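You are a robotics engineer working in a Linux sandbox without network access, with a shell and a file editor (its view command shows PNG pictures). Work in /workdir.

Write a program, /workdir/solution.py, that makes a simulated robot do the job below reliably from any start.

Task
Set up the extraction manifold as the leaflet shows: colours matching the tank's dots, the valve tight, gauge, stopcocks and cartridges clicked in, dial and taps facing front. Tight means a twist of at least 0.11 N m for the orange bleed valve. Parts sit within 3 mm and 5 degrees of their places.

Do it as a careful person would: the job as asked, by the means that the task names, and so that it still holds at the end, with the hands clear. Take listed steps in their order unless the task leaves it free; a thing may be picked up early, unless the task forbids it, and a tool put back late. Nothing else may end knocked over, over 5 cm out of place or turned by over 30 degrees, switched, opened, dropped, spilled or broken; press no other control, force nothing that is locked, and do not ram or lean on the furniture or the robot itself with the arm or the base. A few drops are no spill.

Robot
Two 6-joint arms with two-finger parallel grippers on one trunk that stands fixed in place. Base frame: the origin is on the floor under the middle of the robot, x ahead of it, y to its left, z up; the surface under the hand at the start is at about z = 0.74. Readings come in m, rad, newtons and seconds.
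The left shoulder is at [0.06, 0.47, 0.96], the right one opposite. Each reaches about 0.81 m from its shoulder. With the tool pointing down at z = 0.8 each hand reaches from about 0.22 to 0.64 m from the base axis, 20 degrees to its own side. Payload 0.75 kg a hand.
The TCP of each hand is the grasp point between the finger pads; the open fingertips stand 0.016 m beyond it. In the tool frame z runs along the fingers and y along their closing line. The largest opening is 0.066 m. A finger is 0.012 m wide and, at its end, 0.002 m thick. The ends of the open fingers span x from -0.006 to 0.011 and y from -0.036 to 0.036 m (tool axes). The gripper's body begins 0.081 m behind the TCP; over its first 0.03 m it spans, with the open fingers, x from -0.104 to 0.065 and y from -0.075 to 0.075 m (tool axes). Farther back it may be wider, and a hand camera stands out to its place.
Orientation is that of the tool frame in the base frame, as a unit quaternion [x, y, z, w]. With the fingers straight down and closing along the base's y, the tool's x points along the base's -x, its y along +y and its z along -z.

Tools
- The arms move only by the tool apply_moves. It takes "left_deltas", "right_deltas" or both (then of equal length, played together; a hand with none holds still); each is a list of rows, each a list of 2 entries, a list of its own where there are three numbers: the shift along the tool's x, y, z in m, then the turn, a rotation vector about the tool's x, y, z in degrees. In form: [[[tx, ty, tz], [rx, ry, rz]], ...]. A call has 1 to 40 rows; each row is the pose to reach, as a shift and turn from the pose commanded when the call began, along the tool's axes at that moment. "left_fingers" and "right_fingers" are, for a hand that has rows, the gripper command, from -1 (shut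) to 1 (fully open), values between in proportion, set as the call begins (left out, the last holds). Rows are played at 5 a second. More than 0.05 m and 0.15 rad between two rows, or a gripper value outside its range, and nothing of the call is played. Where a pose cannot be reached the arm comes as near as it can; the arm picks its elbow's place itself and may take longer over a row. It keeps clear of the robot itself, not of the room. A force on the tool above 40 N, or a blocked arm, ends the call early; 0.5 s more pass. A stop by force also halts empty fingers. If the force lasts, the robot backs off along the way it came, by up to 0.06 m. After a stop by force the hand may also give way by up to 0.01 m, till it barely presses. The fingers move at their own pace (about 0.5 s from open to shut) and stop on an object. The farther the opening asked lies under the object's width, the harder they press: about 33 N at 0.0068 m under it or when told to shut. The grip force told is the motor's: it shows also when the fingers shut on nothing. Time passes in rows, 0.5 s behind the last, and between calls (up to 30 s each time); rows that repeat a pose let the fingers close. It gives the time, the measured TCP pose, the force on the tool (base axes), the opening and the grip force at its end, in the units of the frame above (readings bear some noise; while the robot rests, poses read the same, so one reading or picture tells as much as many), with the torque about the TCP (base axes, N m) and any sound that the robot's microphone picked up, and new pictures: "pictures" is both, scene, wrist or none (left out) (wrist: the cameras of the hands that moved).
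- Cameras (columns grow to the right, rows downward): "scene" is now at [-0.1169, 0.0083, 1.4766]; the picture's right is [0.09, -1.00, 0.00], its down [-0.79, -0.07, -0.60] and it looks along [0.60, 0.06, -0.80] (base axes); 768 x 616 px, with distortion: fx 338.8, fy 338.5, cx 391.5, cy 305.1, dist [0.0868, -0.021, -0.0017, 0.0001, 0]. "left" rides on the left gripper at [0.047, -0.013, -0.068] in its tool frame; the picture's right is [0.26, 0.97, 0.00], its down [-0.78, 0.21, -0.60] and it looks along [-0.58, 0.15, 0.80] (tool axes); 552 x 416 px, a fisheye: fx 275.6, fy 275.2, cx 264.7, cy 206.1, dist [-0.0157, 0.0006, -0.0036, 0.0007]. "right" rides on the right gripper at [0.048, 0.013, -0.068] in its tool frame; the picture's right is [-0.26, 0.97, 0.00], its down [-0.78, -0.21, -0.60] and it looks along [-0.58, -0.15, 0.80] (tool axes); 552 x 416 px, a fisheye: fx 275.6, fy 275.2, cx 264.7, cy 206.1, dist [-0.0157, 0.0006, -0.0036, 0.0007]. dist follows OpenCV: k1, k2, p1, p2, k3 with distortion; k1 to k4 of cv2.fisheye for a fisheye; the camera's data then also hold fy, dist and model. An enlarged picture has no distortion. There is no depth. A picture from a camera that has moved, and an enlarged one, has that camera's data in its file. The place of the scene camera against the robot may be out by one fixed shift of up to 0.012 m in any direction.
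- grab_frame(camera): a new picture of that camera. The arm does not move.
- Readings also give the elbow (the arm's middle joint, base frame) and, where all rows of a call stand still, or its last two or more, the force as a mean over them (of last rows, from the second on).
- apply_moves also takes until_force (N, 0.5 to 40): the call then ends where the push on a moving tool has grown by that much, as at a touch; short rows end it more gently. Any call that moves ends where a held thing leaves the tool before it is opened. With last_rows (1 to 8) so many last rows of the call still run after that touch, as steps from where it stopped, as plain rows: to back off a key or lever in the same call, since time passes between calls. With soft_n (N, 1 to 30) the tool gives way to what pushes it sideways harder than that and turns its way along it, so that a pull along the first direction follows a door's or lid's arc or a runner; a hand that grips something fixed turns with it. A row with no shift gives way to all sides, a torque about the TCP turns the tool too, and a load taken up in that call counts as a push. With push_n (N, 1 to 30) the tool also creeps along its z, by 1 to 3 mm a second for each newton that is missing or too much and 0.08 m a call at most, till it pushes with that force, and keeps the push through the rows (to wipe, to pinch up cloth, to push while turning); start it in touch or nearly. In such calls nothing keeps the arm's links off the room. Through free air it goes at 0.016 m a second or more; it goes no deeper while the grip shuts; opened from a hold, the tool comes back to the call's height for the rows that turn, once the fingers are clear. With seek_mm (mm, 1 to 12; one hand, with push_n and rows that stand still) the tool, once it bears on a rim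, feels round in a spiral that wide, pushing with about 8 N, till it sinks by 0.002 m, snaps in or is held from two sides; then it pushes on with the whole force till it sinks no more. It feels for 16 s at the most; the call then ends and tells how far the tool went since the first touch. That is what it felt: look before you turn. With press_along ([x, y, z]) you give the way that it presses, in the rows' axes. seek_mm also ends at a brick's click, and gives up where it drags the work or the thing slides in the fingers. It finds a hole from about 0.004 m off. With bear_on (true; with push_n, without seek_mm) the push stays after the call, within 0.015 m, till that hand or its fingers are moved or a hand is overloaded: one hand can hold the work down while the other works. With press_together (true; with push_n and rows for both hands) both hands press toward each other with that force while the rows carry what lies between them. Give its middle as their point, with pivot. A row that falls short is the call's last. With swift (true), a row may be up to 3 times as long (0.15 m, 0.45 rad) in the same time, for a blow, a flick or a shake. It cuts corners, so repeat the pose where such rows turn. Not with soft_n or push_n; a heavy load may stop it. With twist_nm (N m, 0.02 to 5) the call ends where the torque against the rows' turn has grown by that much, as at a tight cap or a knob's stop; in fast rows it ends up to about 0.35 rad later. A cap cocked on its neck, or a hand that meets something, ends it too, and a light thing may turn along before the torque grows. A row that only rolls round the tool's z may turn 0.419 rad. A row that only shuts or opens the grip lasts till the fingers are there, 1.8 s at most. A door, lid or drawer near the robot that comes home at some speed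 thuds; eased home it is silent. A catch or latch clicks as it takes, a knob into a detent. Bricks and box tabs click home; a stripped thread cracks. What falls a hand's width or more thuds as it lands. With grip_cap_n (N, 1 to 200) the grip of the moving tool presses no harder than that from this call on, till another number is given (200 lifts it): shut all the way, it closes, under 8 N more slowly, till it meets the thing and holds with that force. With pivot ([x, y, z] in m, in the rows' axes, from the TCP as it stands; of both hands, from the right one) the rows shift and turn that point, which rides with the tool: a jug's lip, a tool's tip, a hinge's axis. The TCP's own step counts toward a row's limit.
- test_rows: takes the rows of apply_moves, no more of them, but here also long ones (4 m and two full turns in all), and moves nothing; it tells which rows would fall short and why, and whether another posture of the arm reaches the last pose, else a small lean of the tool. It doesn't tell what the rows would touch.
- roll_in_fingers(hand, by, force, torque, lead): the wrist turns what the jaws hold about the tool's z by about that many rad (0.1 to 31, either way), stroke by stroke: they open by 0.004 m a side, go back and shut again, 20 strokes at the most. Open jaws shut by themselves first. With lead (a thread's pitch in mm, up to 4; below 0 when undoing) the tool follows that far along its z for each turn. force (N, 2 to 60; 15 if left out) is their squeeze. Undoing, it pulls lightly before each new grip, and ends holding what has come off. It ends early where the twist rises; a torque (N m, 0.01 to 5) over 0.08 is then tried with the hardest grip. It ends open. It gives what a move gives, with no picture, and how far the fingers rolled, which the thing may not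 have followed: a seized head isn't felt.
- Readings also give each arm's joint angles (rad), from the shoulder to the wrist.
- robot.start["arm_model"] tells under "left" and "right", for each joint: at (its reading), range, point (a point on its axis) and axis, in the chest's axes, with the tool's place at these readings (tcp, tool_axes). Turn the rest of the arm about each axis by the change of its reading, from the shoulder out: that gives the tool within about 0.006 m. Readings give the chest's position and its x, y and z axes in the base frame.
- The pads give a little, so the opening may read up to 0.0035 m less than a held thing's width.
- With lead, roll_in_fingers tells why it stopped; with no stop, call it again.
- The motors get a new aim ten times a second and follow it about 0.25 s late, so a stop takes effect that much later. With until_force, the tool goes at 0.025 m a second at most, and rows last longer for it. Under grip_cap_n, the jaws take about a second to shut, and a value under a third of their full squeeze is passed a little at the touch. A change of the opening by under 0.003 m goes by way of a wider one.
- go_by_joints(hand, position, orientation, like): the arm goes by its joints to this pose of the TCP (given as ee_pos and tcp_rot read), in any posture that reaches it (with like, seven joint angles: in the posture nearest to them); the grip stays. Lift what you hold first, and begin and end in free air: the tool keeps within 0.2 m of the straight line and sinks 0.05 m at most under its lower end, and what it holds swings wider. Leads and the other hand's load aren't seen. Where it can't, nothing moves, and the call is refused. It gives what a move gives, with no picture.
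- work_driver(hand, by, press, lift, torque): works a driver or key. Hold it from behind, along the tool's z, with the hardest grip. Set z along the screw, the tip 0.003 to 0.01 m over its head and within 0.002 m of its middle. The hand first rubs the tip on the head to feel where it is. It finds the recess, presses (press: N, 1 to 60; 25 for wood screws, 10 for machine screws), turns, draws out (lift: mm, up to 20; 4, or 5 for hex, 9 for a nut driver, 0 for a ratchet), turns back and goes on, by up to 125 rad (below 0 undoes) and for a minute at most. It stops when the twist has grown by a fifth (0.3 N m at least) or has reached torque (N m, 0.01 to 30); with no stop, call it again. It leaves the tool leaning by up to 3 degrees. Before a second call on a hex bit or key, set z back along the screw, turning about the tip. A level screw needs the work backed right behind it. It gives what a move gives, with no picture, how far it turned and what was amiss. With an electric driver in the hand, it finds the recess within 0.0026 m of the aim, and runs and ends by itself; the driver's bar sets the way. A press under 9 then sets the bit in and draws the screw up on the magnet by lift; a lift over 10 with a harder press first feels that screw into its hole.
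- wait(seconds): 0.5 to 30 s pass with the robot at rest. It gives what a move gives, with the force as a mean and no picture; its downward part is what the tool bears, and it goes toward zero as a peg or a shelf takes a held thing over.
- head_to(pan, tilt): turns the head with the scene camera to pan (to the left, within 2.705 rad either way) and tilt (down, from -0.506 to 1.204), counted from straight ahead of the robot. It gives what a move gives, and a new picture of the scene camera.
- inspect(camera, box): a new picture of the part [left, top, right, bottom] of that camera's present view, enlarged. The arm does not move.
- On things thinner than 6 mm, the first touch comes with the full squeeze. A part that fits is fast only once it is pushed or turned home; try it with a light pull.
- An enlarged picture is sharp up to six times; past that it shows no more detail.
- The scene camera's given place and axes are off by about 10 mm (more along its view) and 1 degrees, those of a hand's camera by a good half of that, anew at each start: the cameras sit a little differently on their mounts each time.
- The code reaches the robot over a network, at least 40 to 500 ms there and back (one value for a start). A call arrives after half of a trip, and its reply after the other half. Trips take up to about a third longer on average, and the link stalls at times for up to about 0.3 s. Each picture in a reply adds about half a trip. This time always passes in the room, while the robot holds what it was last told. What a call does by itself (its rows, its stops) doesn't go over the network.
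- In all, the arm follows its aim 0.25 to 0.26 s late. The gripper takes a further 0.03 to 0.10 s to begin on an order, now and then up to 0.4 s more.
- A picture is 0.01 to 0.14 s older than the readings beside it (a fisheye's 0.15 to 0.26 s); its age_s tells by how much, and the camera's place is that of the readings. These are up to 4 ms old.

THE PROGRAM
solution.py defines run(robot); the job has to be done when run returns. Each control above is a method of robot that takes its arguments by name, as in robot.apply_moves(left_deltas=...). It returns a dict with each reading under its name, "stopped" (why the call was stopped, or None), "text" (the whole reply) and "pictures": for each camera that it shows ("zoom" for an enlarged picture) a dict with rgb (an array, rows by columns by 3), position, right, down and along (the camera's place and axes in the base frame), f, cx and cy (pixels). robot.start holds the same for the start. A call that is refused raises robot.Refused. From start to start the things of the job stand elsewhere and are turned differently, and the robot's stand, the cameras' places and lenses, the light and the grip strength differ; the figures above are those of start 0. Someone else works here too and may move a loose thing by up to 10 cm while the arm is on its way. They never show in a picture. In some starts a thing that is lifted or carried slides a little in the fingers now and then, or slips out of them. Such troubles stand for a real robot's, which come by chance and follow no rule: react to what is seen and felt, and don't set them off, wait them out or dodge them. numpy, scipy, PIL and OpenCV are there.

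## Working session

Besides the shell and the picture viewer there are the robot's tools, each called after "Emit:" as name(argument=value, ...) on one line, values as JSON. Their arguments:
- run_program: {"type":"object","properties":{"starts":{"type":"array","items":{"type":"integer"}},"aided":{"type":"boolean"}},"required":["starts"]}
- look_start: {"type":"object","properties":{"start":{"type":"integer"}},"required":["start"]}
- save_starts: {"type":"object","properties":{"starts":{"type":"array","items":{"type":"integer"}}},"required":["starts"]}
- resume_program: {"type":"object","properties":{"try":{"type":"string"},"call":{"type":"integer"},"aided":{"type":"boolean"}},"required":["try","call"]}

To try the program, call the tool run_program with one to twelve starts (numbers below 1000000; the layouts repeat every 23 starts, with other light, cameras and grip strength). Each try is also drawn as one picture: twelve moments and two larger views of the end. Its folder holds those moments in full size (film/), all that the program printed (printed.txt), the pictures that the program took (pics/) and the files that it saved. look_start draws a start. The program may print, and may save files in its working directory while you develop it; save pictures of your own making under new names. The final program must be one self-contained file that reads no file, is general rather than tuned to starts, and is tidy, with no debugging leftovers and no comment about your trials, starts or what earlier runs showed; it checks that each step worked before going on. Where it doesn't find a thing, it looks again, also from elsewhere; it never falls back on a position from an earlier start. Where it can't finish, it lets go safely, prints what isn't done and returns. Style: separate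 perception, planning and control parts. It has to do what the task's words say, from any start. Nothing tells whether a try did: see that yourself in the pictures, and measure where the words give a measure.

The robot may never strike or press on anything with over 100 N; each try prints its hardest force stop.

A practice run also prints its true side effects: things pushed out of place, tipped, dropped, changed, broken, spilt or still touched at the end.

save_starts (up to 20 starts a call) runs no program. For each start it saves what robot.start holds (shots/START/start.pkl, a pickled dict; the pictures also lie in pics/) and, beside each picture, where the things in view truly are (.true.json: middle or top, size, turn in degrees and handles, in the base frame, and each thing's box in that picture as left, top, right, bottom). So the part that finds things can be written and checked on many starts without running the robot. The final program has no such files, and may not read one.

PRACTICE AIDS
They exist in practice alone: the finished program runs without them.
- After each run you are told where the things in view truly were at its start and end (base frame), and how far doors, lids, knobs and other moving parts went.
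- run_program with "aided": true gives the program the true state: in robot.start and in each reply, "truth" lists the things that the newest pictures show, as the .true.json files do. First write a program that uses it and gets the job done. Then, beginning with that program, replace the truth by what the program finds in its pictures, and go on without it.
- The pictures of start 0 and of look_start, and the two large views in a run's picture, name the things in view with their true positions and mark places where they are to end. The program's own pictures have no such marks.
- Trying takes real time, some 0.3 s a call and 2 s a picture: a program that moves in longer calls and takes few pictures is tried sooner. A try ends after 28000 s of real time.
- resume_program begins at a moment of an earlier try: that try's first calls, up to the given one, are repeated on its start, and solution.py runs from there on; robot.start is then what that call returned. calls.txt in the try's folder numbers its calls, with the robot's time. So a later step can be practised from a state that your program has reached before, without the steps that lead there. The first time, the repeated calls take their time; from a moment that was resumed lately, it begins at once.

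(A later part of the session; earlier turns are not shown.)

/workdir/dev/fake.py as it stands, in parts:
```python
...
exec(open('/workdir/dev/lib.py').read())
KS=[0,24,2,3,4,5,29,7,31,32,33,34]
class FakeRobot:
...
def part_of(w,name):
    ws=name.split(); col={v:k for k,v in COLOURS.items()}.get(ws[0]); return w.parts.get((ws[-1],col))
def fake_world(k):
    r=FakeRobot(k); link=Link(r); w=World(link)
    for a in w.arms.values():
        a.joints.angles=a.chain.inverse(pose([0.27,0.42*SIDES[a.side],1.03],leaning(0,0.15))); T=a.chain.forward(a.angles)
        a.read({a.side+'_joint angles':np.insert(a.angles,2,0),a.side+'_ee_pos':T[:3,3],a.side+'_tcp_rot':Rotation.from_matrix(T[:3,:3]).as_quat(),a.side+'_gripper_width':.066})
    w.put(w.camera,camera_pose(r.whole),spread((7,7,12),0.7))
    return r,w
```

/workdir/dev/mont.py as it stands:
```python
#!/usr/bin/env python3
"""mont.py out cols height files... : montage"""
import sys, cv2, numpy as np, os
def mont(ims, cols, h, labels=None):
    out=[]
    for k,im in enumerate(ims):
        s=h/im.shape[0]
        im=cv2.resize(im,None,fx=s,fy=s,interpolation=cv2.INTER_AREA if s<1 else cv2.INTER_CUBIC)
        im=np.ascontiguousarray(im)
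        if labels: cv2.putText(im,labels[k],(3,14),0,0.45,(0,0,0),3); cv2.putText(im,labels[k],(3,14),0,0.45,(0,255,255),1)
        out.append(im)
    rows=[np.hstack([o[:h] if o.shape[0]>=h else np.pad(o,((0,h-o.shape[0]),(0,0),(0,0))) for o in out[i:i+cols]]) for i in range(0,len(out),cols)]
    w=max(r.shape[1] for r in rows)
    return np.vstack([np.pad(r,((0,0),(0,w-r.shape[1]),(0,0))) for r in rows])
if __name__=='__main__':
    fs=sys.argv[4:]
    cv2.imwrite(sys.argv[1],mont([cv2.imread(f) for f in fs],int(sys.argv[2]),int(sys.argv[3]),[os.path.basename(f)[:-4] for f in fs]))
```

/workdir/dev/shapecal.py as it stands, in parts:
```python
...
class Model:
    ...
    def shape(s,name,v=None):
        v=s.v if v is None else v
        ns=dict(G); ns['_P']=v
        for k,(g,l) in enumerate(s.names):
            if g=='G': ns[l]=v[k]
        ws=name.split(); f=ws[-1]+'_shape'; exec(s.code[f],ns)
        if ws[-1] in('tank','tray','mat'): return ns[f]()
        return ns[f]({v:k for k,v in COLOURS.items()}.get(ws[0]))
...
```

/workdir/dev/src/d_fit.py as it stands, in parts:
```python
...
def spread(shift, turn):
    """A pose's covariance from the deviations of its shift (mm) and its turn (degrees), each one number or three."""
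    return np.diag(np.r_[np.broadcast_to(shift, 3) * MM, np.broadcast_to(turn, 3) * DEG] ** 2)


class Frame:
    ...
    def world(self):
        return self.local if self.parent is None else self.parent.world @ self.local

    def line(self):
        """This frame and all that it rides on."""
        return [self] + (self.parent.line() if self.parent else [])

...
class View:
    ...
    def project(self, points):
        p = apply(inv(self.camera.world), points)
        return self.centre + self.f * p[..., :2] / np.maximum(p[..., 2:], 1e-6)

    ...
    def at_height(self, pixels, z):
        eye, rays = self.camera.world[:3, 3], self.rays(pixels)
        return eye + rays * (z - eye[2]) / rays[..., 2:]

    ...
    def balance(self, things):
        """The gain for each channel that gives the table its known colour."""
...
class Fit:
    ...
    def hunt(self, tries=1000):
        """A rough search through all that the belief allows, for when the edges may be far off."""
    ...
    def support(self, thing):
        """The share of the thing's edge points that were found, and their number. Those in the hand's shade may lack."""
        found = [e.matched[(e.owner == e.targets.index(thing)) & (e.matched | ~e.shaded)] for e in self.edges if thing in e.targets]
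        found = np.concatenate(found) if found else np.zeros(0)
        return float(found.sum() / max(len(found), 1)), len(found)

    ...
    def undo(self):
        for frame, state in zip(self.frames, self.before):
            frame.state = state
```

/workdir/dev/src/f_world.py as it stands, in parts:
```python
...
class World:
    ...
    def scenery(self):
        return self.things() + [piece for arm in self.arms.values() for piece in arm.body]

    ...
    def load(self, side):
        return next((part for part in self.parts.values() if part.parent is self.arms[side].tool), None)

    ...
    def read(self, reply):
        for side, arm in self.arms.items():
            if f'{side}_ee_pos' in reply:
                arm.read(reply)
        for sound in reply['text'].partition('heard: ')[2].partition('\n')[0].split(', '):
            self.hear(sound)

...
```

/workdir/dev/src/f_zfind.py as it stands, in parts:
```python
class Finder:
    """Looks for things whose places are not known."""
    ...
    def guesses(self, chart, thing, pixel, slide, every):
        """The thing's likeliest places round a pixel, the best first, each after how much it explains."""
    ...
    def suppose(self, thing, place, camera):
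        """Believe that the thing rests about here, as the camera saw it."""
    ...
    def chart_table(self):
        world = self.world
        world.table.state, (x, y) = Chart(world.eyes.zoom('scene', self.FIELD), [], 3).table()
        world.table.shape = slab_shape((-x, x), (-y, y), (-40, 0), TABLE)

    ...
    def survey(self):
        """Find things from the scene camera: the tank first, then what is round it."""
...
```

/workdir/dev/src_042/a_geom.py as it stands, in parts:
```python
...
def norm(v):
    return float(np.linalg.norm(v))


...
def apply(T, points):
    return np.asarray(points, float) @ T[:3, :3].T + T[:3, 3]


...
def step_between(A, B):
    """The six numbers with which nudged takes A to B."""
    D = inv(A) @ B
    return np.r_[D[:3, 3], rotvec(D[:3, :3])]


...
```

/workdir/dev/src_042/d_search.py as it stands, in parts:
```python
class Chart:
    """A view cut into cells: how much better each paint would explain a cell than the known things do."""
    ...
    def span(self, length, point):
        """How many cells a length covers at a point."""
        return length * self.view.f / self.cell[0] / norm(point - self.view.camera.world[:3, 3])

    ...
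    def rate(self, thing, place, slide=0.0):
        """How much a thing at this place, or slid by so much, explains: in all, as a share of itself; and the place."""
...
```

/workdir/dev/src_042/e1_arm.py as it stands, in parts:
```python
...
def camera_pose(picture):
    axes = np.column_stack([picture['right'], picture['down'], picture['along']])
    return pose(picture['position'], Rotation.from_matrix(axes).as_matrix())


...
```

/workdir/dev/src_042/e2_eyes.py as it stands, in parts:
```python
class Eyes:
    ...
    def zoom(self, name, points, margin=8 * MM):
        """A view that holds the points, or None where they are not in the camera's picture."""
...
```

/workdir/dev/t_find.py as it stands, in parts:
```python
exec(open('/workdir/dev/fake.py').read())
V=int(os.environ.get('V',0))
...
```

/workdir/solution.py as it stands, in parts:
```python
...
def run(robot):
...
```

```bash
cd /workdir; export OPENBLAS_NUM_THREADS=1; python3 - <<'EOF'
import re
s=open('dev/fake.py').read()
s=s.replace("""    w.put(w.camera,camera_pose(r.whole),spread((7,7,12),0.7))
""","""    w.put(w.camera,camera_pose(r.whole),spread((9,9,18),0.7))
    w.eyes.balances['scene'] = w.eyes.zoom('scene', Finder.FIELD).balance([w.table]); Finder(w).chart_table()
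""")
s=s.replace("KS=[0,24,2,3,4,5,29,7,31,32,33,34]","KS=[47,49,50,53,56,79,0,24,2,3,4,5,29,7,31,32,33,34]")
open('dev/fake.py','w').write(s)
EOF
python3 - <<'EOF'
import numpy as np,cv2
for k in (56,50):
    b=np.load('/tmp/big%d.npy'%k); print(b.shape)
    h,w=b.shape[:2]; cv2.imwrite('/tmp/m%d.png'%k,b[int(h*.42):int(h*.72),int(w*.6):int(w*.85),::-1])
EOF
python3 dev/mont.py /tmp/m.png 2 700 /tmp/m56.png /tmp/m50.png
(python3 dev/t_find.py 56 79 47 > /tmp/a.txt 2>&1 &) ; python3 dev/t_find.py 49 50 53 > /tmp/b.txt 2>&1; sleep 8; cat /tmp/a.txt /tmp/b.txt
```

```text
(2595, 4394, 3)
(2426, 4110, 3)
== 56 34s pics 26 bias [  5. -22.  -1.] tank [ 0.542 -0.061  0.741] tank 0.68/0.96 tray 0.85/0.79 mat 0.66/0.78 min share 0.31 sup 0.79
== 79 35s pics 24 bias [ -4. -10.  -1.] tank [ 0.53  -0.048  0.741] tank 0.73/0.98 tray 0.85/0.78 mat 0.66/0.77 min share 0.38 sup 0.76
== 47 36s pics 23 bias [ 10. -10.  -1.] tank [ 0.544 -0.098  0.741] tank 0.71/0.97 tray 0.85/0.75 mat 0.94/0.90 min share 0.35 sup 0.73
== 49 34s pics 23 bias [21.  2. -1.] tank [ 0.505 -0.086  0.741] tank 0.69/0.98 tray 0.86/0.64 mat 0.93/0.90 min share 0.53 sup 0.76
== 50 43s pics 34 bias [33. -6. -1.] tank [0.567 0.006 0.741] tank 0.54/0.91 tray 0.83/0.79 mat 0.93/0.90 min share 0.21 sup 0.00
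   rack err [34. -2. -3.] tilt 8/7 dyaw -0 0.85/0.99
   lid err [33. -5.  0.] tilt 1/0 dyaw -1 0.87/0.95
   red stopcock err [ 6. -3.  0.] tilt 1/0 dyaw 180 0.75/0.91
   blue cartridge err [-0.  1.  0.] tilt 86/88 dyaw 178 0.64/0.78
   gauge err [ 52. 658. -29.] tilt 91/0 dyaw 155 0.21/0.00
== 53 33s pics 25 bias [ 27. -15.  -1.] tank [0.518 0.046 0.741] tank 0.65/0.98 tray 0.82/0.80 mat 0.91/0.93 min share 0.46 sup 0.71
   rack err [ 39. -12.   0.] tilt 1/0 dyaw -1 0.89/0.83
   lid err [ 33. -11.  -0.] tilt 1/0 dyaw -1 0.91/0.98
   valve err [-0.  2.  0.] tilt 93/90 dyaw -179 0.92/0.71
```

View /tmp/m.png

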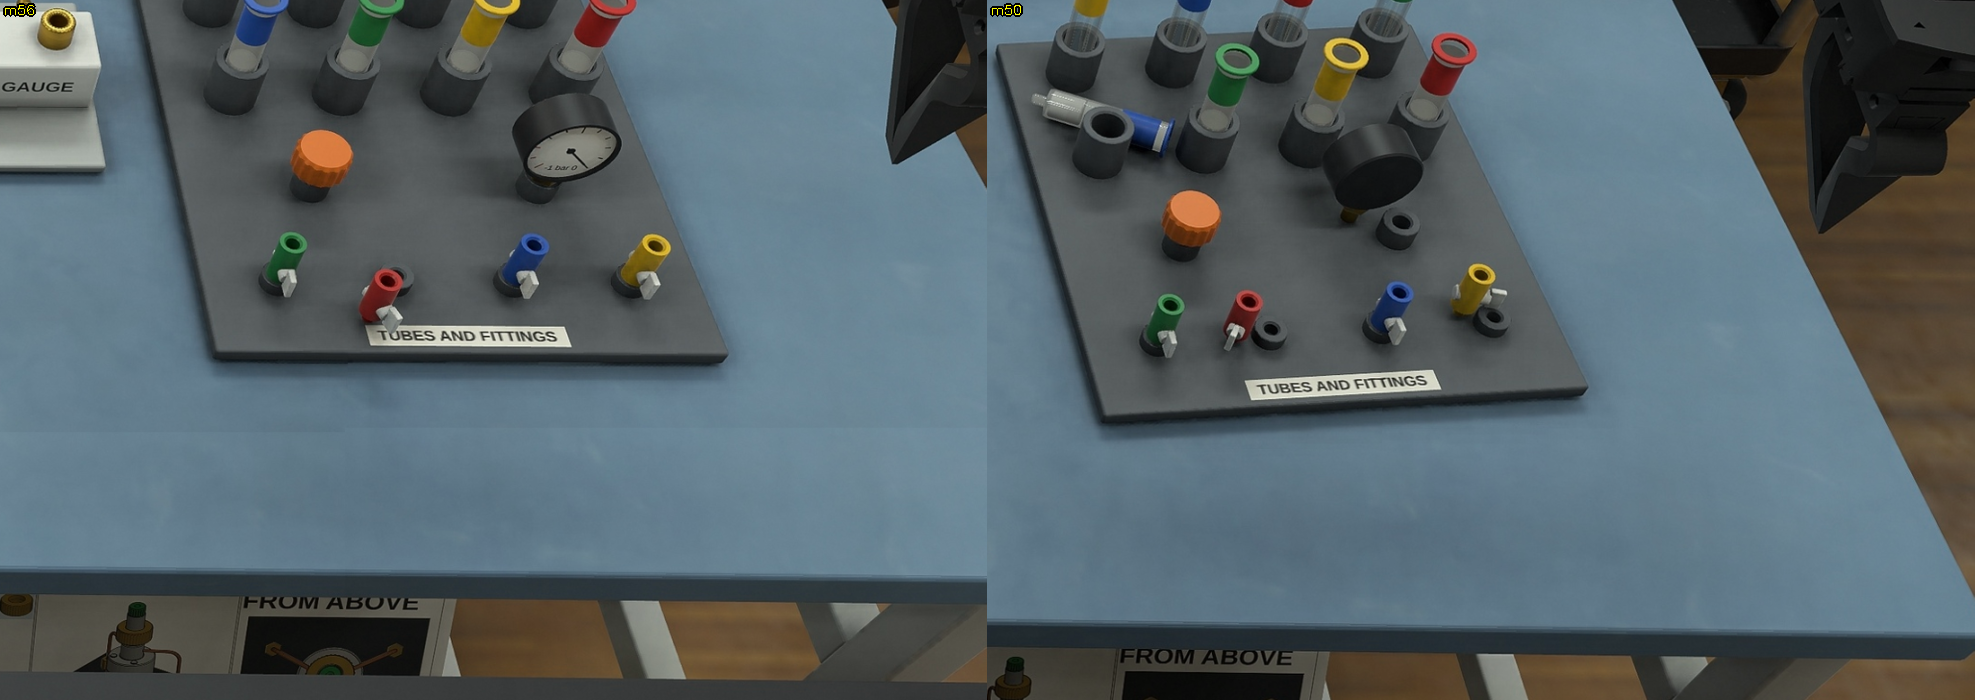

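```bash
cd /workdir; grep -h "SURVEY" runs/04[34]*/log.txt | cut -c1-140 | head -30; python3 - <<'EOF'
import json,glob,cv2
for f in sorted(glob.glob('/workdir/runs/044_start56/pics/0[0-3]*_zoom.json'))[:12]:
    j=json.load(open(f)); im=cv2.imread(f[:-4]+'png'); print(f[-13:],im.shape,round(j['f']),round(j['cx']),round(j['cy']))
EOF
python3 dev/mont.py /tmp/m.png 4 380 $(ls runs/044_start56/pics/0[1-2]*_zoom.png | sed -n 2,17p)
```

```text
SURVEY call 33 tank [0.486 0.06  0.74 ] lost ['mat'] lying ['blue cartridge']
SURVEY call 33 tank [0.555 0.113 0.741] lost [] lying ['valve', 'gauge']
SURVEY call 105 tank [0.539 0.108 0.741] lost [] lying ['valve', 'gauge']
SURVEY call 340 tank [0.538 0.111 0.742] lost [] lying ['gauge']
SURVEY call 969 tank [0.536 0.111 0.742] lost [] lying ['yellow stopcock']
SURVEY call 1012 tank [0.535 0.112 0.742] lost [] lying ['yellow stopcock']
SURVEY call 34 tank [ 0.6   -0.042  0.741] lost [] lying ['blue stopcock']
SURVEY call 787 tank [ 0.582 -0.027  0.741] lost [] lying ['yellow stopcock', 'blue stopcock']
SURVEY call 817 tank [ 0.583 -0.026  0.742] lost [] lying ['yellow stopcock', 'blue stopcock']
SURVEY call 847 tank [ 0.583 -0.026  0.742] lost [] lying ['yellow stopcock', 'blue stopcock']
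SURVEY call 881 tank [ 0.583 -0.026  0.742] lost [] lying ['yellow stopcock', 'blue stopcock']
SURVEY call 32 tank [ 0.554 -0.057  0.741] lost [] lying ['red stopcock']
SURVEY call 707 tank [ 0.532 -0.041  0.742] lost [] lying ['red stopcock']
SURVEY call 743 tank [ 0.533 -0.041  0.741] lost [] lying ['red stopcock']
SURVEY call 763 tank [ 0.533 -0.04   0.741] lost [] lying ['red stopcock']
SURVEY call 35 tank [0.565 0.015 0.741] lost [] lying ['green stopcock']
SURVEY call 825 tank [0.546 0.018 0.742] lost [] lying ['yellow stopcock', 'green stopcock', 'blue stopcock']
SURVEY call 845 tank [0.547 0.018 0.742] lost [] lying ['yellow stopcock', 'green stopcock', 'blue stopcock']
SURVEY call 927 tank [0.547 0.017 0.743] lost [] lying ['green stopcock', 'blue stopcock']
SURVEY call 947 tank [0.547 0.018 0.743] lost [] lying ['green stopcock', 'blue stopcock']
SURVEY call 973 tank [0.547 0.018 0.743] lost [] lying ['green stopcock', 'blue stopcock']
SURVEY call 1041 tank [0.547 0.017 0.743] lost [] lying ['yellow stopcock', 'green stopcock', 'blue stopcock']
SURVEY call 1082 tank [0.547 0.017 0.743] lost [] lying ['yellow stopcock', 'green stopcock', 'blue stopcock']
SURVEY call 42 tank [ 0.618 -0.077  0.74 ] lost ['mat', 'gauge'] lying []
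SURVEY call 261 tank [ 0.586 -0.083  0.741] lost ['mat'] lying []
SURVEY call 393 tank [ 0.576 -0.076  0.741] lost ['mat'] lying []
SURVEY call 1035 tank [ 0.574 -0.078  0.741] lost ['mat'] lying []
SURVEY call 31 tank [ 0.506 -0.082  0.741] lost [] lying []
SURVEY call 129 tank [ 0.499 -0.084  0.741] lost [] lying []
SURVEY call 301 tank [ 0.498 -0.086  0.742] lost [] lying []
011_zoom.json (614, 768, 3) 373 391 304
012_zoom.json (614, 768, 3) 373 391 304
013_zoom.json (614, 768, 3) 373 391 304
014_zoom.json (614, 768, 3) 1738 261 471
015_zoom.json (614, 768, 3) 563 336 343
017_zoom.json (614, 768, 3) 2095 836 585
018_zoom.json (614, 768, 3) 2095 1189 441
020_zoom.json (614, 768, 3) 2001 -492 344
021_zoom.json (614, 768, 3) 1867 941 344
022_zoom.json (614, 768, 3) 2113 -420 337
024_zoom.json (614, 768, 3) 2113 -727 477
025_zoom.json (614, 768, 3) 2126 -604 475
```

View /tmp/m.png

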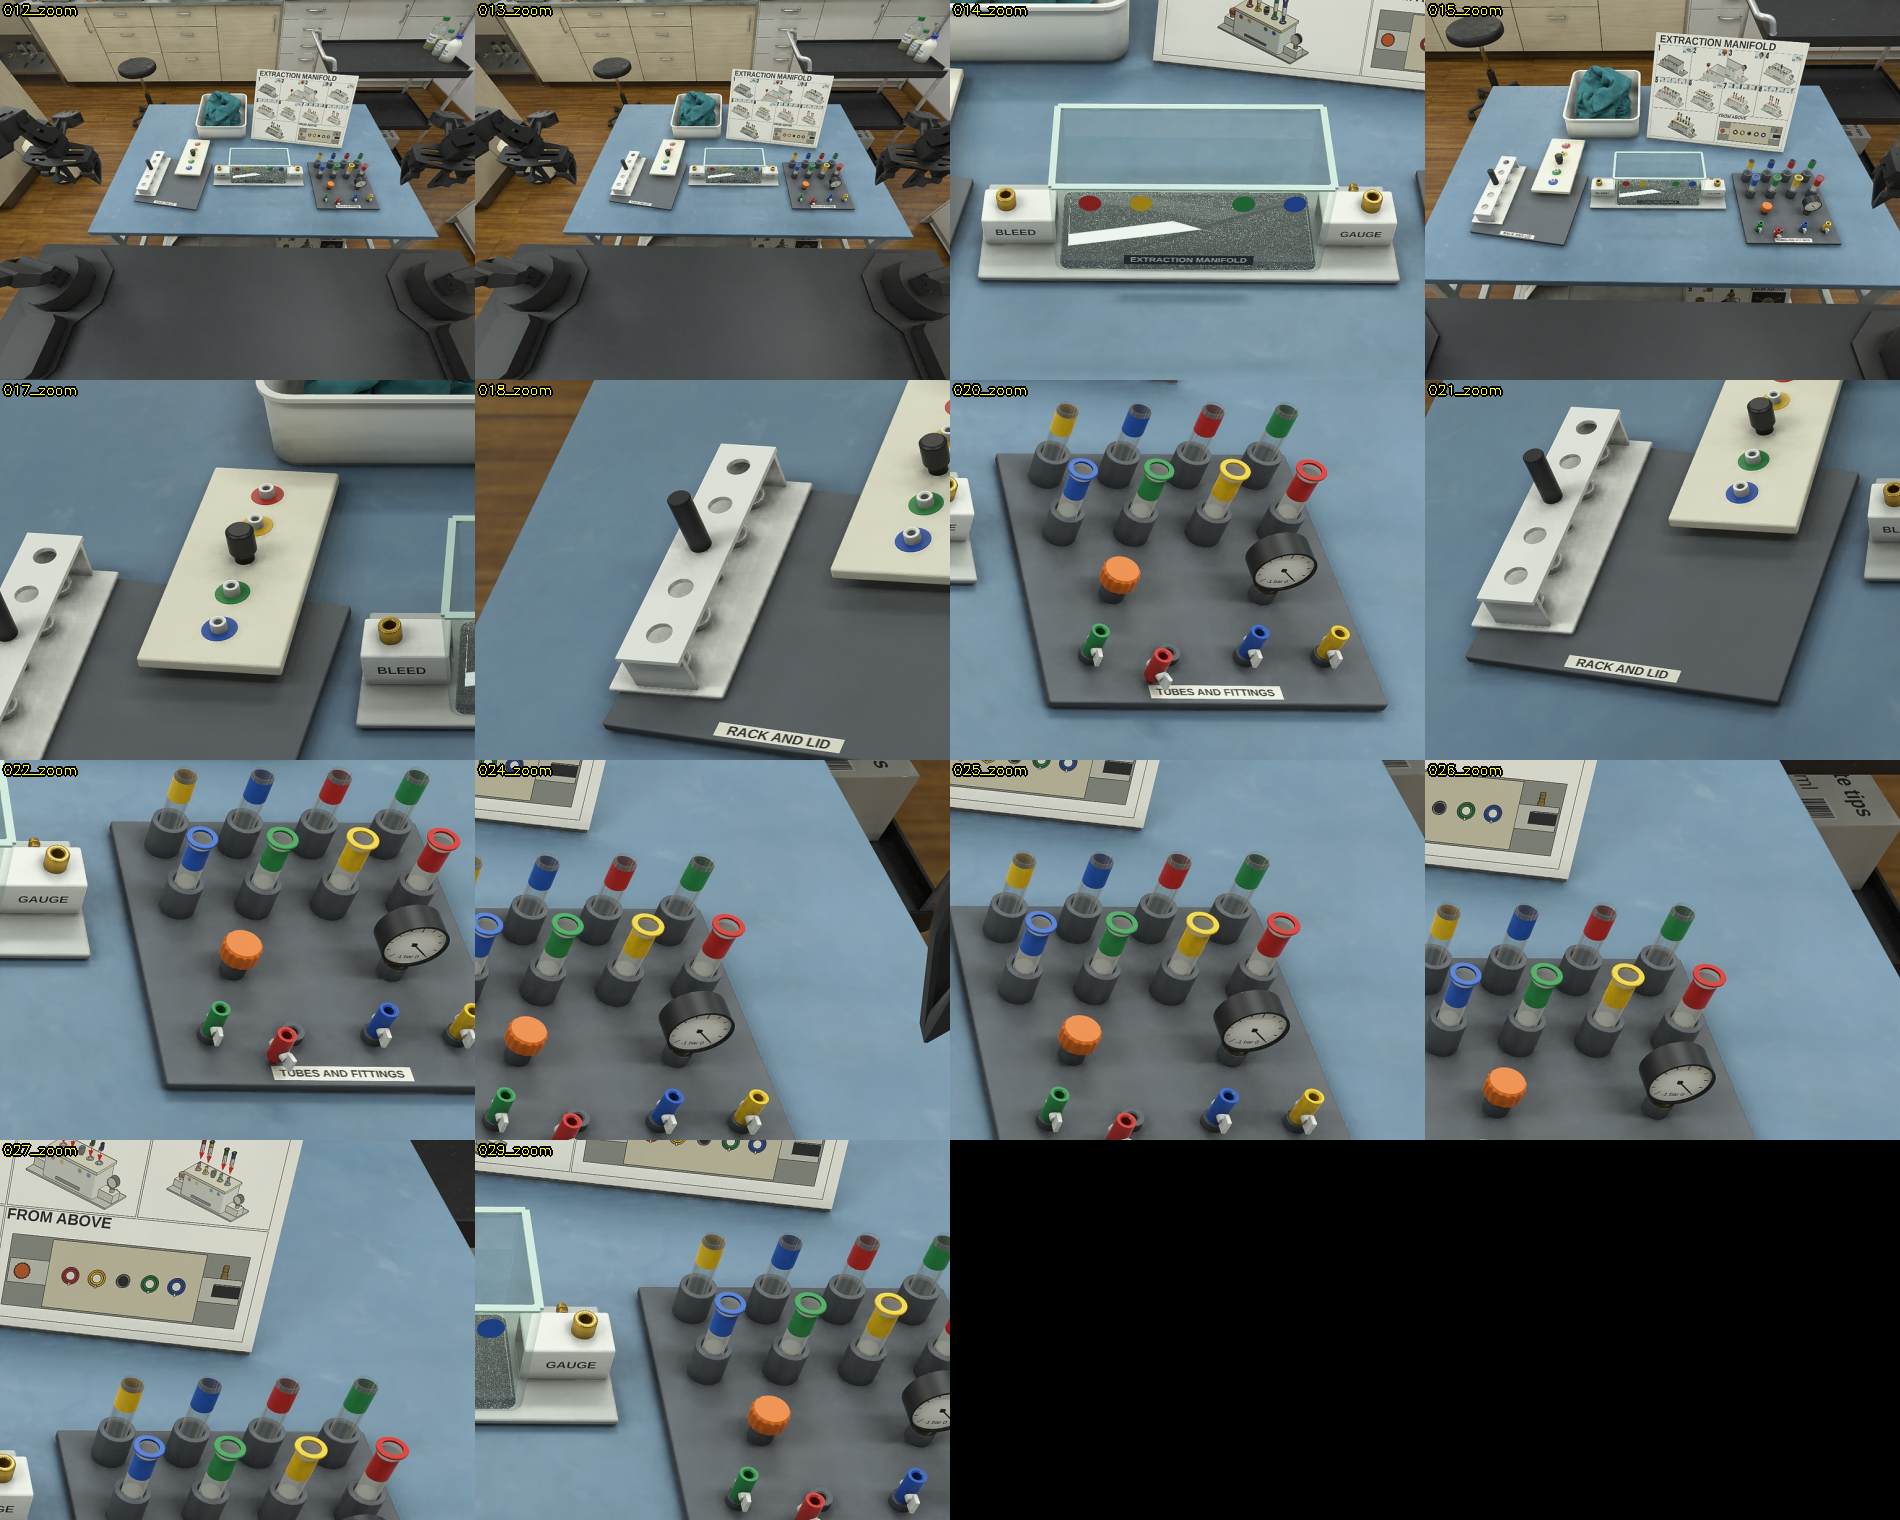

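```bash
cd /workdir; cp -r dev/src dev/src_044; cat > dev/t_pairs.py <<'EOF'
exec(open('/workdir/dev/fake.py').read())
for k in [int(a) for a in sys.argv[1:]]:
    r,w=fake_world(k); F=Finder(w); F.survey()
    ps={part_of(w,n):t for n,t in r.truth.items()}
    for col in COLOURS:
        grp=[p for p in ps if p.colour==col]; places={p:p.world.copy() for p in grp if p.found}
        known=w.belief.cov.copy()
        for p in grp: p.found=False
        for src,P in places.items():
            heart=apply(P,src.shape.heart(col)); view=w.eyes.zoom('scene',heart[None],65*MM); pixel=view.project(heart); line=[]
            for thing in grp:
                others=[o for o in w.scenery() if o is not thing]
                grain=thing.shape.reach/25*view.f/norm(view.at_height(pixel,TABLE_TOP)-view.camera.world[:3,3])
                chart=Chart(view,others,max(grain,2)); tried=[]; res=[]
                for gain,share,place in F.guesses(chart,thing,pixel,0.6,1):
                    if len(tried)==4: break
                    if all(norm(step_between(place,o)/[.02,.02,.02,.45,.45,.45])>1 for o in tried):
                        tried.append(place); F.suppose(thing,place,view.camera)
                        fit=Fit(w.belief,[(view,[thing])],others+[thing]).hunt(500).run()
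                        seen,odds,sup=inv(view.camera.world)@thing.world,F.odds(thing,thing.world),fit.support(thing)[0]; fit.undo()
                        g,sh,_=chart.rate(thing,view.camera.world@seen); g/=chart.span(MM,heart)**2
                        res.append((g*(.5+sup)*odds,g,sh,sup,odds))
                thing.found=False; b=max(res); line.append('%s%s w%4.0f g%4.0f sh%.2f su%.2f o%.1f'%('*' if thing is src else ' ',thing.kind.name[:4],*b))
            print(k,COLOURS[col][:3],src.kind.name[:4],'t%2d'%ps[src]['tilt'],'|'.join(line),flush=True)
        for p,P in places.items(): F.suppose(p,P,w.camera)
EOF
export OPENBLAS_NUM_THREADS=1; (python3 dev/t_pairs.py 56 31 > /tmp/a.txt 2>&1 &) ; python3 dev/t_pairs.py 50 32 > /tmp/b.txt 2>&1; sleep 8; cat /tmp/a.txt /tmp/b.txt
```

```text
56 red tube t 0 *tube w 629 g 300 sh0.90 su1.00 o1.4| stop w 131 g 175 sh0.42 su0.25 o1.0| cart w 209 g 235 sh0.45 su0.39 o1.0
56 red stop t 0  tube w 183 g 211 sh0.63 su0.37 o1.0|*stop w 530 g 374 sh0.89 su0.79 o1.1| cart w  56 g  77 sh0.07 su0.23 o1.0
56 red cart t 0  tube w 264 g 201 sh0.55 su0.69 o1.1| stop w 166 g 174 sh0.43 su0.37 o1.1|*cart w1124 g 549 sh0.60 su0.96 o1.4
56 yel tube t 0 *tube w 520 g 260 sh0.89 su0.93 o1.4| stop w 115 g 147 sh0.39 su0.21 o1.1| cart w 131 g 163 sh0.40 su0.30 o1.0
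56 yel stop t 0  tube w 216 g 210 sh0.56 su0.53 o1.0|*stop w 752 g 397 sh0.84 su0.85 o1.4| cart w -59 g -65 sh-0.08 su0.41 o1.0
56 yel cart t 0  tube w 222 g 166 sh0.52 su0.45 o1.4| stop w 126 g 166 sh0.45 su0.26 o1.0|*cart w 942 g 502 sh0.59 su0.84 o1.4
56 gre tube t 0 *tube w 675 g 321 sh0.89 su1.00 o1.4| stop w 114 g 147 sh0.33 su0.20 o1.1| cart w 214 g 255 sh0.45 su0.34 o1.0
56 gre stop t 0  tube w 117 g 126 sh0.37 su0.42 o1.0|*stop w 463 g 225 sh0.66 su0.97 o1.4| cart w-185 g-262 sh-0.30 su0.21 o1.0
56 gre cart t 0  tube w 204 g 153 sh0.50 su0.71 o1.1| stop w 135 g 150 sh0.44 su0.40 o1.0|*cart w 877 g 428 sh0.54 su0.96 o1.4
56 blu tube t 0 *tube w 525 g 258 sh0.83 su0.95 o1.4| stop w  87 g 108 sh0.30 su0.31 o1.0| cart w 136 g 144 sh0.35 su0.44 o1.0
56 blu stop t 0  tube w 178 g 205 sh0.56 su0.37 o1.0|*stop w 647 g 341 sh0.80 su0.85 o1.4| cart w   6 g   7 sh0.01 su0.28 o1.0
56 blu cart t 0  tube w 188 g 150 sh0.51 su0.64 o1.1| stop w 111 g 129 sh0.39 su0.36 o1.0|*cart w 496 g 315 sh0.39 su0.93 o1.1
31 red tube t 0 *tube w 575 g 278 sh0.89 su0.98 o1.4| stop w 116 g 164 sh0.40 su0.21 o1.0| cart w 185 g 226 sh0.45 su0.32 o1.0
31 red stop t90  tube w 135 g 173 sh0.54 su0.21 o1.1|*stop w 602 g 435 sh0.91 su0.88 o1.0| cart w -80 g-110 sh-0.08 su0.23 o1.0
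31 red cart t 0  tube w 247 g 188 sh0.55 su0.69 o1.1| stop w 176 g 182 sh0.53 su0.38 o1.1|*cart w1140 g 543 sh0.63 su1.00 o1.4
31 yel tube t 0 *tube w 525 g 250 sh0.89 su1.00 o1.4| stop w 115 g 158 sh0.45 su0.23 o1.0| cart w 129 g 154 sh0.37 su0.34 o1.0
31 yel stop t 0  tube w 186 g 208 sh0.56 su0.39 o1.0|*stop w 635 g 421 sh0.83 su0.87 o1.1| cart w-105 g-154 sh-0.15 su0.19 o1.0
31 yel cart t 0  tube w 224 g 153 sh0.51 su0.55 o1.4| stop w 122 g 157 sh0.42 su0.28 o1.0|*cart w1026 g 506 sh0.62 su0.95 o1.4
31 gre tube t 0 *tube w 613 g 292 sh0.87 su1.00 o1.4| stop w 132 g 184 sh0.50 su0.22 o1.0| cart w 217 g 235 sh0.45 su0.42 o1.0
31 gre stop t 0  tube w 125 g 129 sh0.40 su0.47 o1.0|*stop w 540 g 262 sh0.77 su0.97 o1.4| cart w-213 g-468 sh-0.47 su0.07 o0.8
31 gre cart t 0  tube w 192 g 131 sh0.47 su0.55 o1.4| stop w 107 g 147 sh0.45 su0.23 o1.0|*cart w 907 g 442 sh0.58 su0.97 o1.4
31 blu tube t 0 *tube w 511 g 244 sh0.83 su1.00 o1.4| stop w 105 g 120 sh0.34 su0.38 o1.0| cart w  90 g 101 sh0.22 su0.39 o1.0
31 blu stop t 0  tube w 150 g 172 sh0.48 su0.38 o1.0|*stop w 625 g 347 sh0.85 su0.79 o1.4| cart w  23 g  30 sh0.03 su0.28 o1.0
31 blu cart t 0  tube w 181 g 181 sh0.57 su0.50 o1.0| stop w  92 g 121 sh0.36 su0.26 o1.0|*cart w 830 g 405 sh0.57 su0.96 o1.4
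50 red tube t 0 *tube w 564 g 269 sh0.88 su1.00 o1.4| stop w 115 g 153 sh0.41 su0.25 o1.0| cart w 180 g 194 sh0.44 su0.43 o1.0
50 red stop t 0  tube w 165 g 165 sh0.53 su0.50 o1.0|*stop w 359 g 231 sh0.76 su0.91 o1.1| cart w -21 g -25 sh-0.03 su0.34 o1.0
50 red cart t 0  tube w 247 g 187 sh0.56 su0.70 o1.1| stop w 194 g 218 sh0.59 su0.31 o1.1|*cart w 958 g 474 sh0.57 su0.94 o1.4
50 yel tube t 0 *tube w 484 g 239 sh0.86 su0.95 o1.4| stop w 112 g 137 sh0.43 su0.24 o1.1| cart w 204 g 355 sh0.45 su0.07 o1.0
50 yel stop t 0  tube w 190 g 222 sh0.59 su0.36 o1.0|*stop w 417 g 312 sh0.65 su0.71 o1.1| cart w -73 g -99 sh-0.10 su0.23 o1.0
50 yel cart t 0  tube w 209 g 153 sh0.52 su0.47 o1.4| stop w 123 g 148 sh0.43 su0.33 o1.0|*cart w 790 g 429 sh0.55 su0.81 o1.4
50 gre tube t 0 *tube w 591 g 281 sh0.86 su1.00 o1.4| stop w 113 g 151 sh0.39 su0.25 o1.0| cart w 184 g 195 sh0.40 su0.44 o1.0
50 gre stop t 0  tube w 109 g 109 sh0.33 su0.50 o1.0|*stop w 320 g 155 sh0.47 su0.97 o1.4| cart w-188 g-379 sh-0.39 su0.12 o0.8
50 gre cart t 0  tube w 206 g 156 sh0.55 su0.70 o1.1| stop w 139 g 145 sh0.47 su0.46 o1.0|*cart w 723 g 353 sh0.49 su0.96 o1.4
50 blu tube t 0 *tube w 487 g 232 sh0.80 su1.00 o1.4| stop w  81 g  86 sh0.25 su0.36 o1.1| cart w 282 g 515 sh0.59 su0.05 o1.0
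50 blu stop t 0  tube w 176 g 183 sh0.54 su0.47 o1.0|*stop w 486 g 252 sh0.63 su0.88 o1.4| cart w   7 g  11 sh0.01 su0.18 o1.0
50 blu cart t88  tube w 221 g 187 sh0.54 su0.68 o1.0| stop w 126 g 163 sh0.52 su0.28 o1.0|*cart w 541 g 426 sh0.64 su0.77 o1.0
32 red tube t 0 *tube w 540 g 273 sh0.89 su0.91 o1.4| stop w  99 g 129 sh0.34 su0.20 o1.1| cart w 149 g 183 sh0.41 su0.32 o1.0
32 red stop t 0  tube w 160 g 177 sh0.51 su0.40 o1.0|*stop w 514 g 270 sh0.78 su0.86 o1.4| cart w -46 g -59 sh-0.06 su0.28 o1.0
32 red cart t 0  tube w 200 g 160 sh0.50 su0.39 o1.4| stop w 112 g 161 sh0.41 su0.19 o1.0|*cart w1013 g 483 sh0.58 su1.00 o1.4
32 yel tube t 0 *tube w 473 g 239 sh0.86 su0.91 o1.4| stop w  93 g 129 sh0.36 su0.15 o1.1| cart w 121 g 151 sh0.40 su0.30 o1.0
32 yel stop t 0  tube w 178 g 194 sh0.54 su0.42 o1.0|*stop w 636 g 348 sh0.82 su0.81 o1.4| cart w-159 g-223 sh-0.22 su0.22 o1.0
32 yel cart t 0  tube w 219 g 180 sh0.57 su0.61 o1.1| stop w 116 g 152 sh0.41 su0.26 o1.0|*cart w1076 g 673 sh0.82 su0.95 o1.1
32 gre tube t 0 *tube w 566 g 286 sh0.87 su0.91 o1.4| stop w 106 g 146 sh0.40 su0.23 o1.0| cart w 113 g 139 sh0.28 su0.31 o1.0
32 gre stop t90  tube w 139 g 171 sh0.51 su0.31 o1.0|*stop w 546 g 403 sh0.90 su0.85 o1.0| cart w  77 g 113 sh0.10 su0.18 o1.0
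32 gre cart t 0  tube w 157 g 137 sh0.49 su0.54 o1.1| stop w  74 g 106 sh0.30 su0.20 o1.0|*cart w 802 g 386 sh0.52 su0.98 o1.4
32 blu tube t 0 *tube w 466 g 232 sh0.79 su0.93 o1.4| stop w  92 g 106 sh0.31 su0.37 o1.0| cart w  59 g  79 sh0.17 su0.24 o1.0
32 blu stop t 0  tube w 145 g 176 sh0.68 su0.32 o1.0|*stop w 516 g 376 sh0.86 su0.75 o1.1| cart w 146 g 190 sh0.15 su0.27 o1.0
32 blu cart t 0  tube w 178 g 183 sh0.59 su0.47 o1.0| stop w  79 g 104 sh0.31 su0.26 o1.0|*cart w 731 g 364 sh0.53 su0.93 o1.4
```

```bash
cd /workdir; cat dev/src/h_hand.py; cat dev/t_yaw.py | head -20; ls runs/044_start49/v03[3-9]*; python3 dev/mont.py /tmp/m.png 4 400 runs/044_start49/v03[3-9]*.jpg runs/044_start49/v040*.jpg
```

```text
# ======================================================================================
# Control
# ======================================================================================


class Mishap(Exception):
    """A step did not work."""


class Link:
    """Passes calls to the robot, and each reply to a listener."""

    def __init__(self, robot):
        self.robot, self.listener, self.moved = robot, None, False

    def call(self, name, **arguments):
        try:
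            reply = getattr(self.robot, name)(**arguments)
        except self.robot.Refused as refusal:
            raise Mishap(f'the robot refused: {refusal}') from None
        self.listener(reply)
        self.moved = name not in ('wait', 'inspect')
        return reply

    def picture(self, camera, box):
        """A picture is older than the readings, so the robot rests before it is taken."""
        if self.moved:
            self.call('wait', seconds=0.5)
        return self.call('inspect', camera=camera, box=box)['pictures']['zoom']


class Hand:
    """Moves one arm.

    A joint follows its command only once that leads it by enough to overcome weight and friction. The lead is learnt,
    and a pose is met exactly by a last stroke in which every joint turns.
    """

    ROW_SHIFT, ROW_TURN = 0.04, 0.13
    LEAST = np.array([6, 8, 9, 11, 12, 10]) * 1e-3
    SCATTER = spread(0.25, 0.13)
    UNSURE = np.diag(np.tile([1.0, 3.5, 2.5, 1.5, 2.0, 1.0], 2) * 1e-3) ** 2

    def __init__(self, link, arm):
        self.link, self.arm, self.side, self.chain = link, arm, arm.side, arm.chain
        self.command, self.exact = arm.angles.copy(), False
        self.learnt, self.doubt = np.zeros(12), self.UNSURE.copy()
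        self.habit = np.ones(6)

    def lead(self, q, way):
        """By how much the commands must lead joints that arrive at these angles turning this way (-1, 0 or 1 each)."""
        points, _, tool = self.chain.links(q)
        lever = math.hypot(*(0.3 * points[2] + 0.5 * points[3] + 0.2 * tool[:3, 3] - points[1])[:2])
        weight = 1e-3 * np.array([0, -3 - 45 * lever, -7, 0, -1, 0]) + self.learnt[:6]
        friction = 1e-3 * np.array([2.6, 3 + 40 * lever, 8, 3.5, 4, 3]) + self.learnt[6:]
        return weight + way * friction

    def way_to(self, q):
        return np.sign(q - self.arm.angles) * (np.abs(q - self.arm.angles) > self.LEAST / 4)

    def stroke(self, q, free=True):
        """A short move to these joint readings. The lead is learnt from it if it is through free air."""
        before, way = self.arm.angles, self.way_to(q)
        command = q + self.lead(q, way)
        T = self.chain.forward(command)
        reply = self.link.call('go_by_joints', hand=self.side, position=T[:3, 3].tolist(),
                               orientation=Rotation.from_matrix(T[:3, :3]).as_quat().tolist(),
                               like=np.insert(command, 2, 0.0).tolist())
        self.command, self.exact = command, True
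        self.heed(reply)
        self.link.call('wait', seconds=0.5)
        turned = way * (self.arm.angles - before) > self.LEAST / 2
        if free and turned.any() and np.abs(q - self.arm.angles).max() < 0.04:
            slope = np.hstack([np.eye(6), np.diag(way)])[turned]
            back = np.linalg.inv(self.chain.jacobian(q))[turned]
            noise = back @ self.SCATTER @ back.T
            gain = self.doubt @ slope.T @ np.linalg.inv(slope @ self.doubt @ slope.T + noise)
            self.learnt += gain @ (q - self.arm.angles)[turned]
            self.doubt += 0.002 * self.UNSURE - gain @ slope @ self.doubt

    def run_up(self, goal, start):
        """The start, moved so that every joint turns well on the way to the goal, but the tool strays as little as can be."""
        need = goal - start
        ways = np.array(list(itertools.product(*[[np.sign(n)] if abs(n) > least else [-1, 1] for n, least in zip(need, self.LEAST)])))
        turns = ways * np.maximum(ways * need, 1.5 * self.LEAST)
        stray = np.linalg.norm((turns - need) @ self.chain.jacobian(goal)[:3].T, axis=1)
        best = np.argmin(stray + 0.7 * MM * (ways != self.habit).sum(1))
        self.habit = ways[best]
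        return goal - turns[best]

    def angles_for(self, T):
        q = self.arm.angles_for(T)
        if np.min(self.chain.room(q)) < 0.005:
            raise Mishap('it is out of reach')
        return q

    def arrive(self, T, back):
        """Bring the tool exactly to a pose nearby, by a run-up that begins so far back."""
        goal = self.angles_for(T)
        self.stroke(self.run_up(goal, self.angles_for(shifted(T, back))))
        self.stroke(goal)

    def play(self, commands, **options):
        """One call through these joint commands."""
        origin = self.chain.forward(self.command)
        steps = [step_between(origin, self.chain.forward(q)) for q in commands]
        rows = [[step[:3].tolist(), (step[3:] / DEG).tolist()] for step in steps]
        reply = self.link.call('apply_moves', **{f'{self.side}_deltas': rows}, **options)
        self.command = commands[-1].copy()
        self.heed(reply, 'push_n' in options)
        return reply

    def heed(self, reply, pressing=False):
        """After a stop the robot holds where it is. Only a pressing hand is meant to be stopped."""
        if reply['stopped'] or pressing:
            self.command, self.exact = self.arm.angles.copy(), False
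            if not pressing:
                raise Mishap(reply['stopped'])

    def rows_through(self, aims, pace=1.0):
        """Joint commands, one for each row, that go through the aims."""
        commands = [self.command]
        for aim in aims:
            count = 1
            while True:
                rows = np.linspace(commands[-1], aim, count + 1)
                poses = [self.chain.forward(row) for row in rows]
                size = max(max(norm(s[:3]) / self.ROW_SHIFT, norm(s[3:]) / self.ROW_TURN)
                           for s in map(step_between, poses, poses[1:])) / pace
                if size <= 1:
                    break
                count = max(count + 1, math.ceil(count * size))
            commands += list(rows[1:])
        return commands[1:]

    def follow(self, path, pace=1.0, rest=0, **options):
        """Take the joint readings through the path."""
        if not self.exact:
            self.stroke(self.arm.angles)
        aims, q = [], self.arm.angles
        for goal in path:
            way = np.sign(goal - q) * (np.abs(goal - q) > self.LEAST / 4)
            if not aims and np.abs(q + self.lead(q, way) - self.command).max() > 0.015:
                aims.append(q + self.lead(q, 0.7 * way))
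            aims.append(goal + self.lead(goal, way))
            q = goal
        travel = min(1.0, norm(q - self.arm.angles) / 1.5)
        self.doubt = (1 - travel) * self.doubt + travel * self.UNSURE / 2
        commands = self.rows_through(aims, pace)
        commands += commands[-1:] * rest
        for k in range(0, len(commands), 30):
            reply = self.play(commands[k:k + 30], **options)
        return reply

    def line(self, T, spacing=12 * MM):
        """Joint angles along the straight way from the tool's pose to this one."""
        here = self.arm.tool.world
        step = step_between(here, T)
        count = max(1, math.ceil(max(norm(step[:3]) / spacing, norm(step[3:]) / 0.1)))
        return self.angles_for(np.array([nudged(here, step * k / count) for k in range(1, count + 1)]))

    def shift(self, way, **options):
        """Move the tool in a straight line, as far of the way as it reaches."""
        for share in (1, 0.7, 0.4, 0.2):
            T = shifted(self.arm.tool.world, share * way)
            if self.chain.room(self.arm.angles_for(T)) > 0.01:
                return self.follow(self.line(T), **options)
        return None

    def press(self, force, **options):
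        """Let the robot creep straight down until it presses with the force."""
        along = -self.arm.tool.world[2, :3]
        return self.play([self.command] * 3, push_n=force, press_along=along.tolist(), **options)

    def fingers(self, opening):
        return {f'{self.side}_fingers': float(np.clip(2 * opening / WIDEST - 1, -1, 1))}

    def grip(self, opening, **options):
        """Move the fingers, with the arm at ease so that it neither pushes nor springs."""
        command = self.arm.angles + self.lead(self.arm.angles, 0) if self.exact else self.command
        return self.play([command] * 3, **self.fingers(opening), **options)
exec(open('/workdir/dev/lib.py').read())
kinds=make_kinds()
def shape_of(name):
    ws=name.split(); col={v:k for k,v in COLOURS.items()}.get(ws[0])
    if ws[-1] in kinds: return Part(kinds[ws[-1]],col)
    s={'tank':tank_shape,'tray':tray_shape,'mat':mat_shape,'table':lambda:slab_shape((-550,550),(-900,900),(-40,0),TABLE)}.get(name)
    return Thing(name,s()) if s else None
cache={}
def load(f):
    d=pickle.load(open(f,'rb')); things={}
    for n,T in d['things'].items():
        if n not in cache: cache[n]=shape_of(n)
        if cache[n]: cache[n].state=T; things[n]=cache[n]
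    body=[Frame(T,shape=s) for h,Ts in d['body'].items() for T,s in zip(Ts,bodies[h])]
    v=View(dict(rgb=d['image'],f=d['f'],cx=d['centre'][0]+.5,cy=d['centre'][1]+.5),Frame(d['cam']))
    return d,v,things,body
bodies={h:[finger_shape(-1),finger_shape(1),palm_shape(s),limb_shape(300),limb_shape(300)] for h,s in SIDES.items()}
if __name__=='__main__':
  out=[]
  for f in sorted(glob.glob('/workdir/runs/%s/view*.pkl'%sys.argv[1])):
runs/044_start49/v033_blue_cartridge.jpg
runs/044_start49/v034_pin_valve.jpg
runs/044_start49/v035_valve.jpg
runs/044_start49/v036_pin_valve.jpg
runs/044_start49/v037_valve.jpg
runs/044_start49/v038_valve.jpg
runs/044_start49/v039_valve.jpg
```

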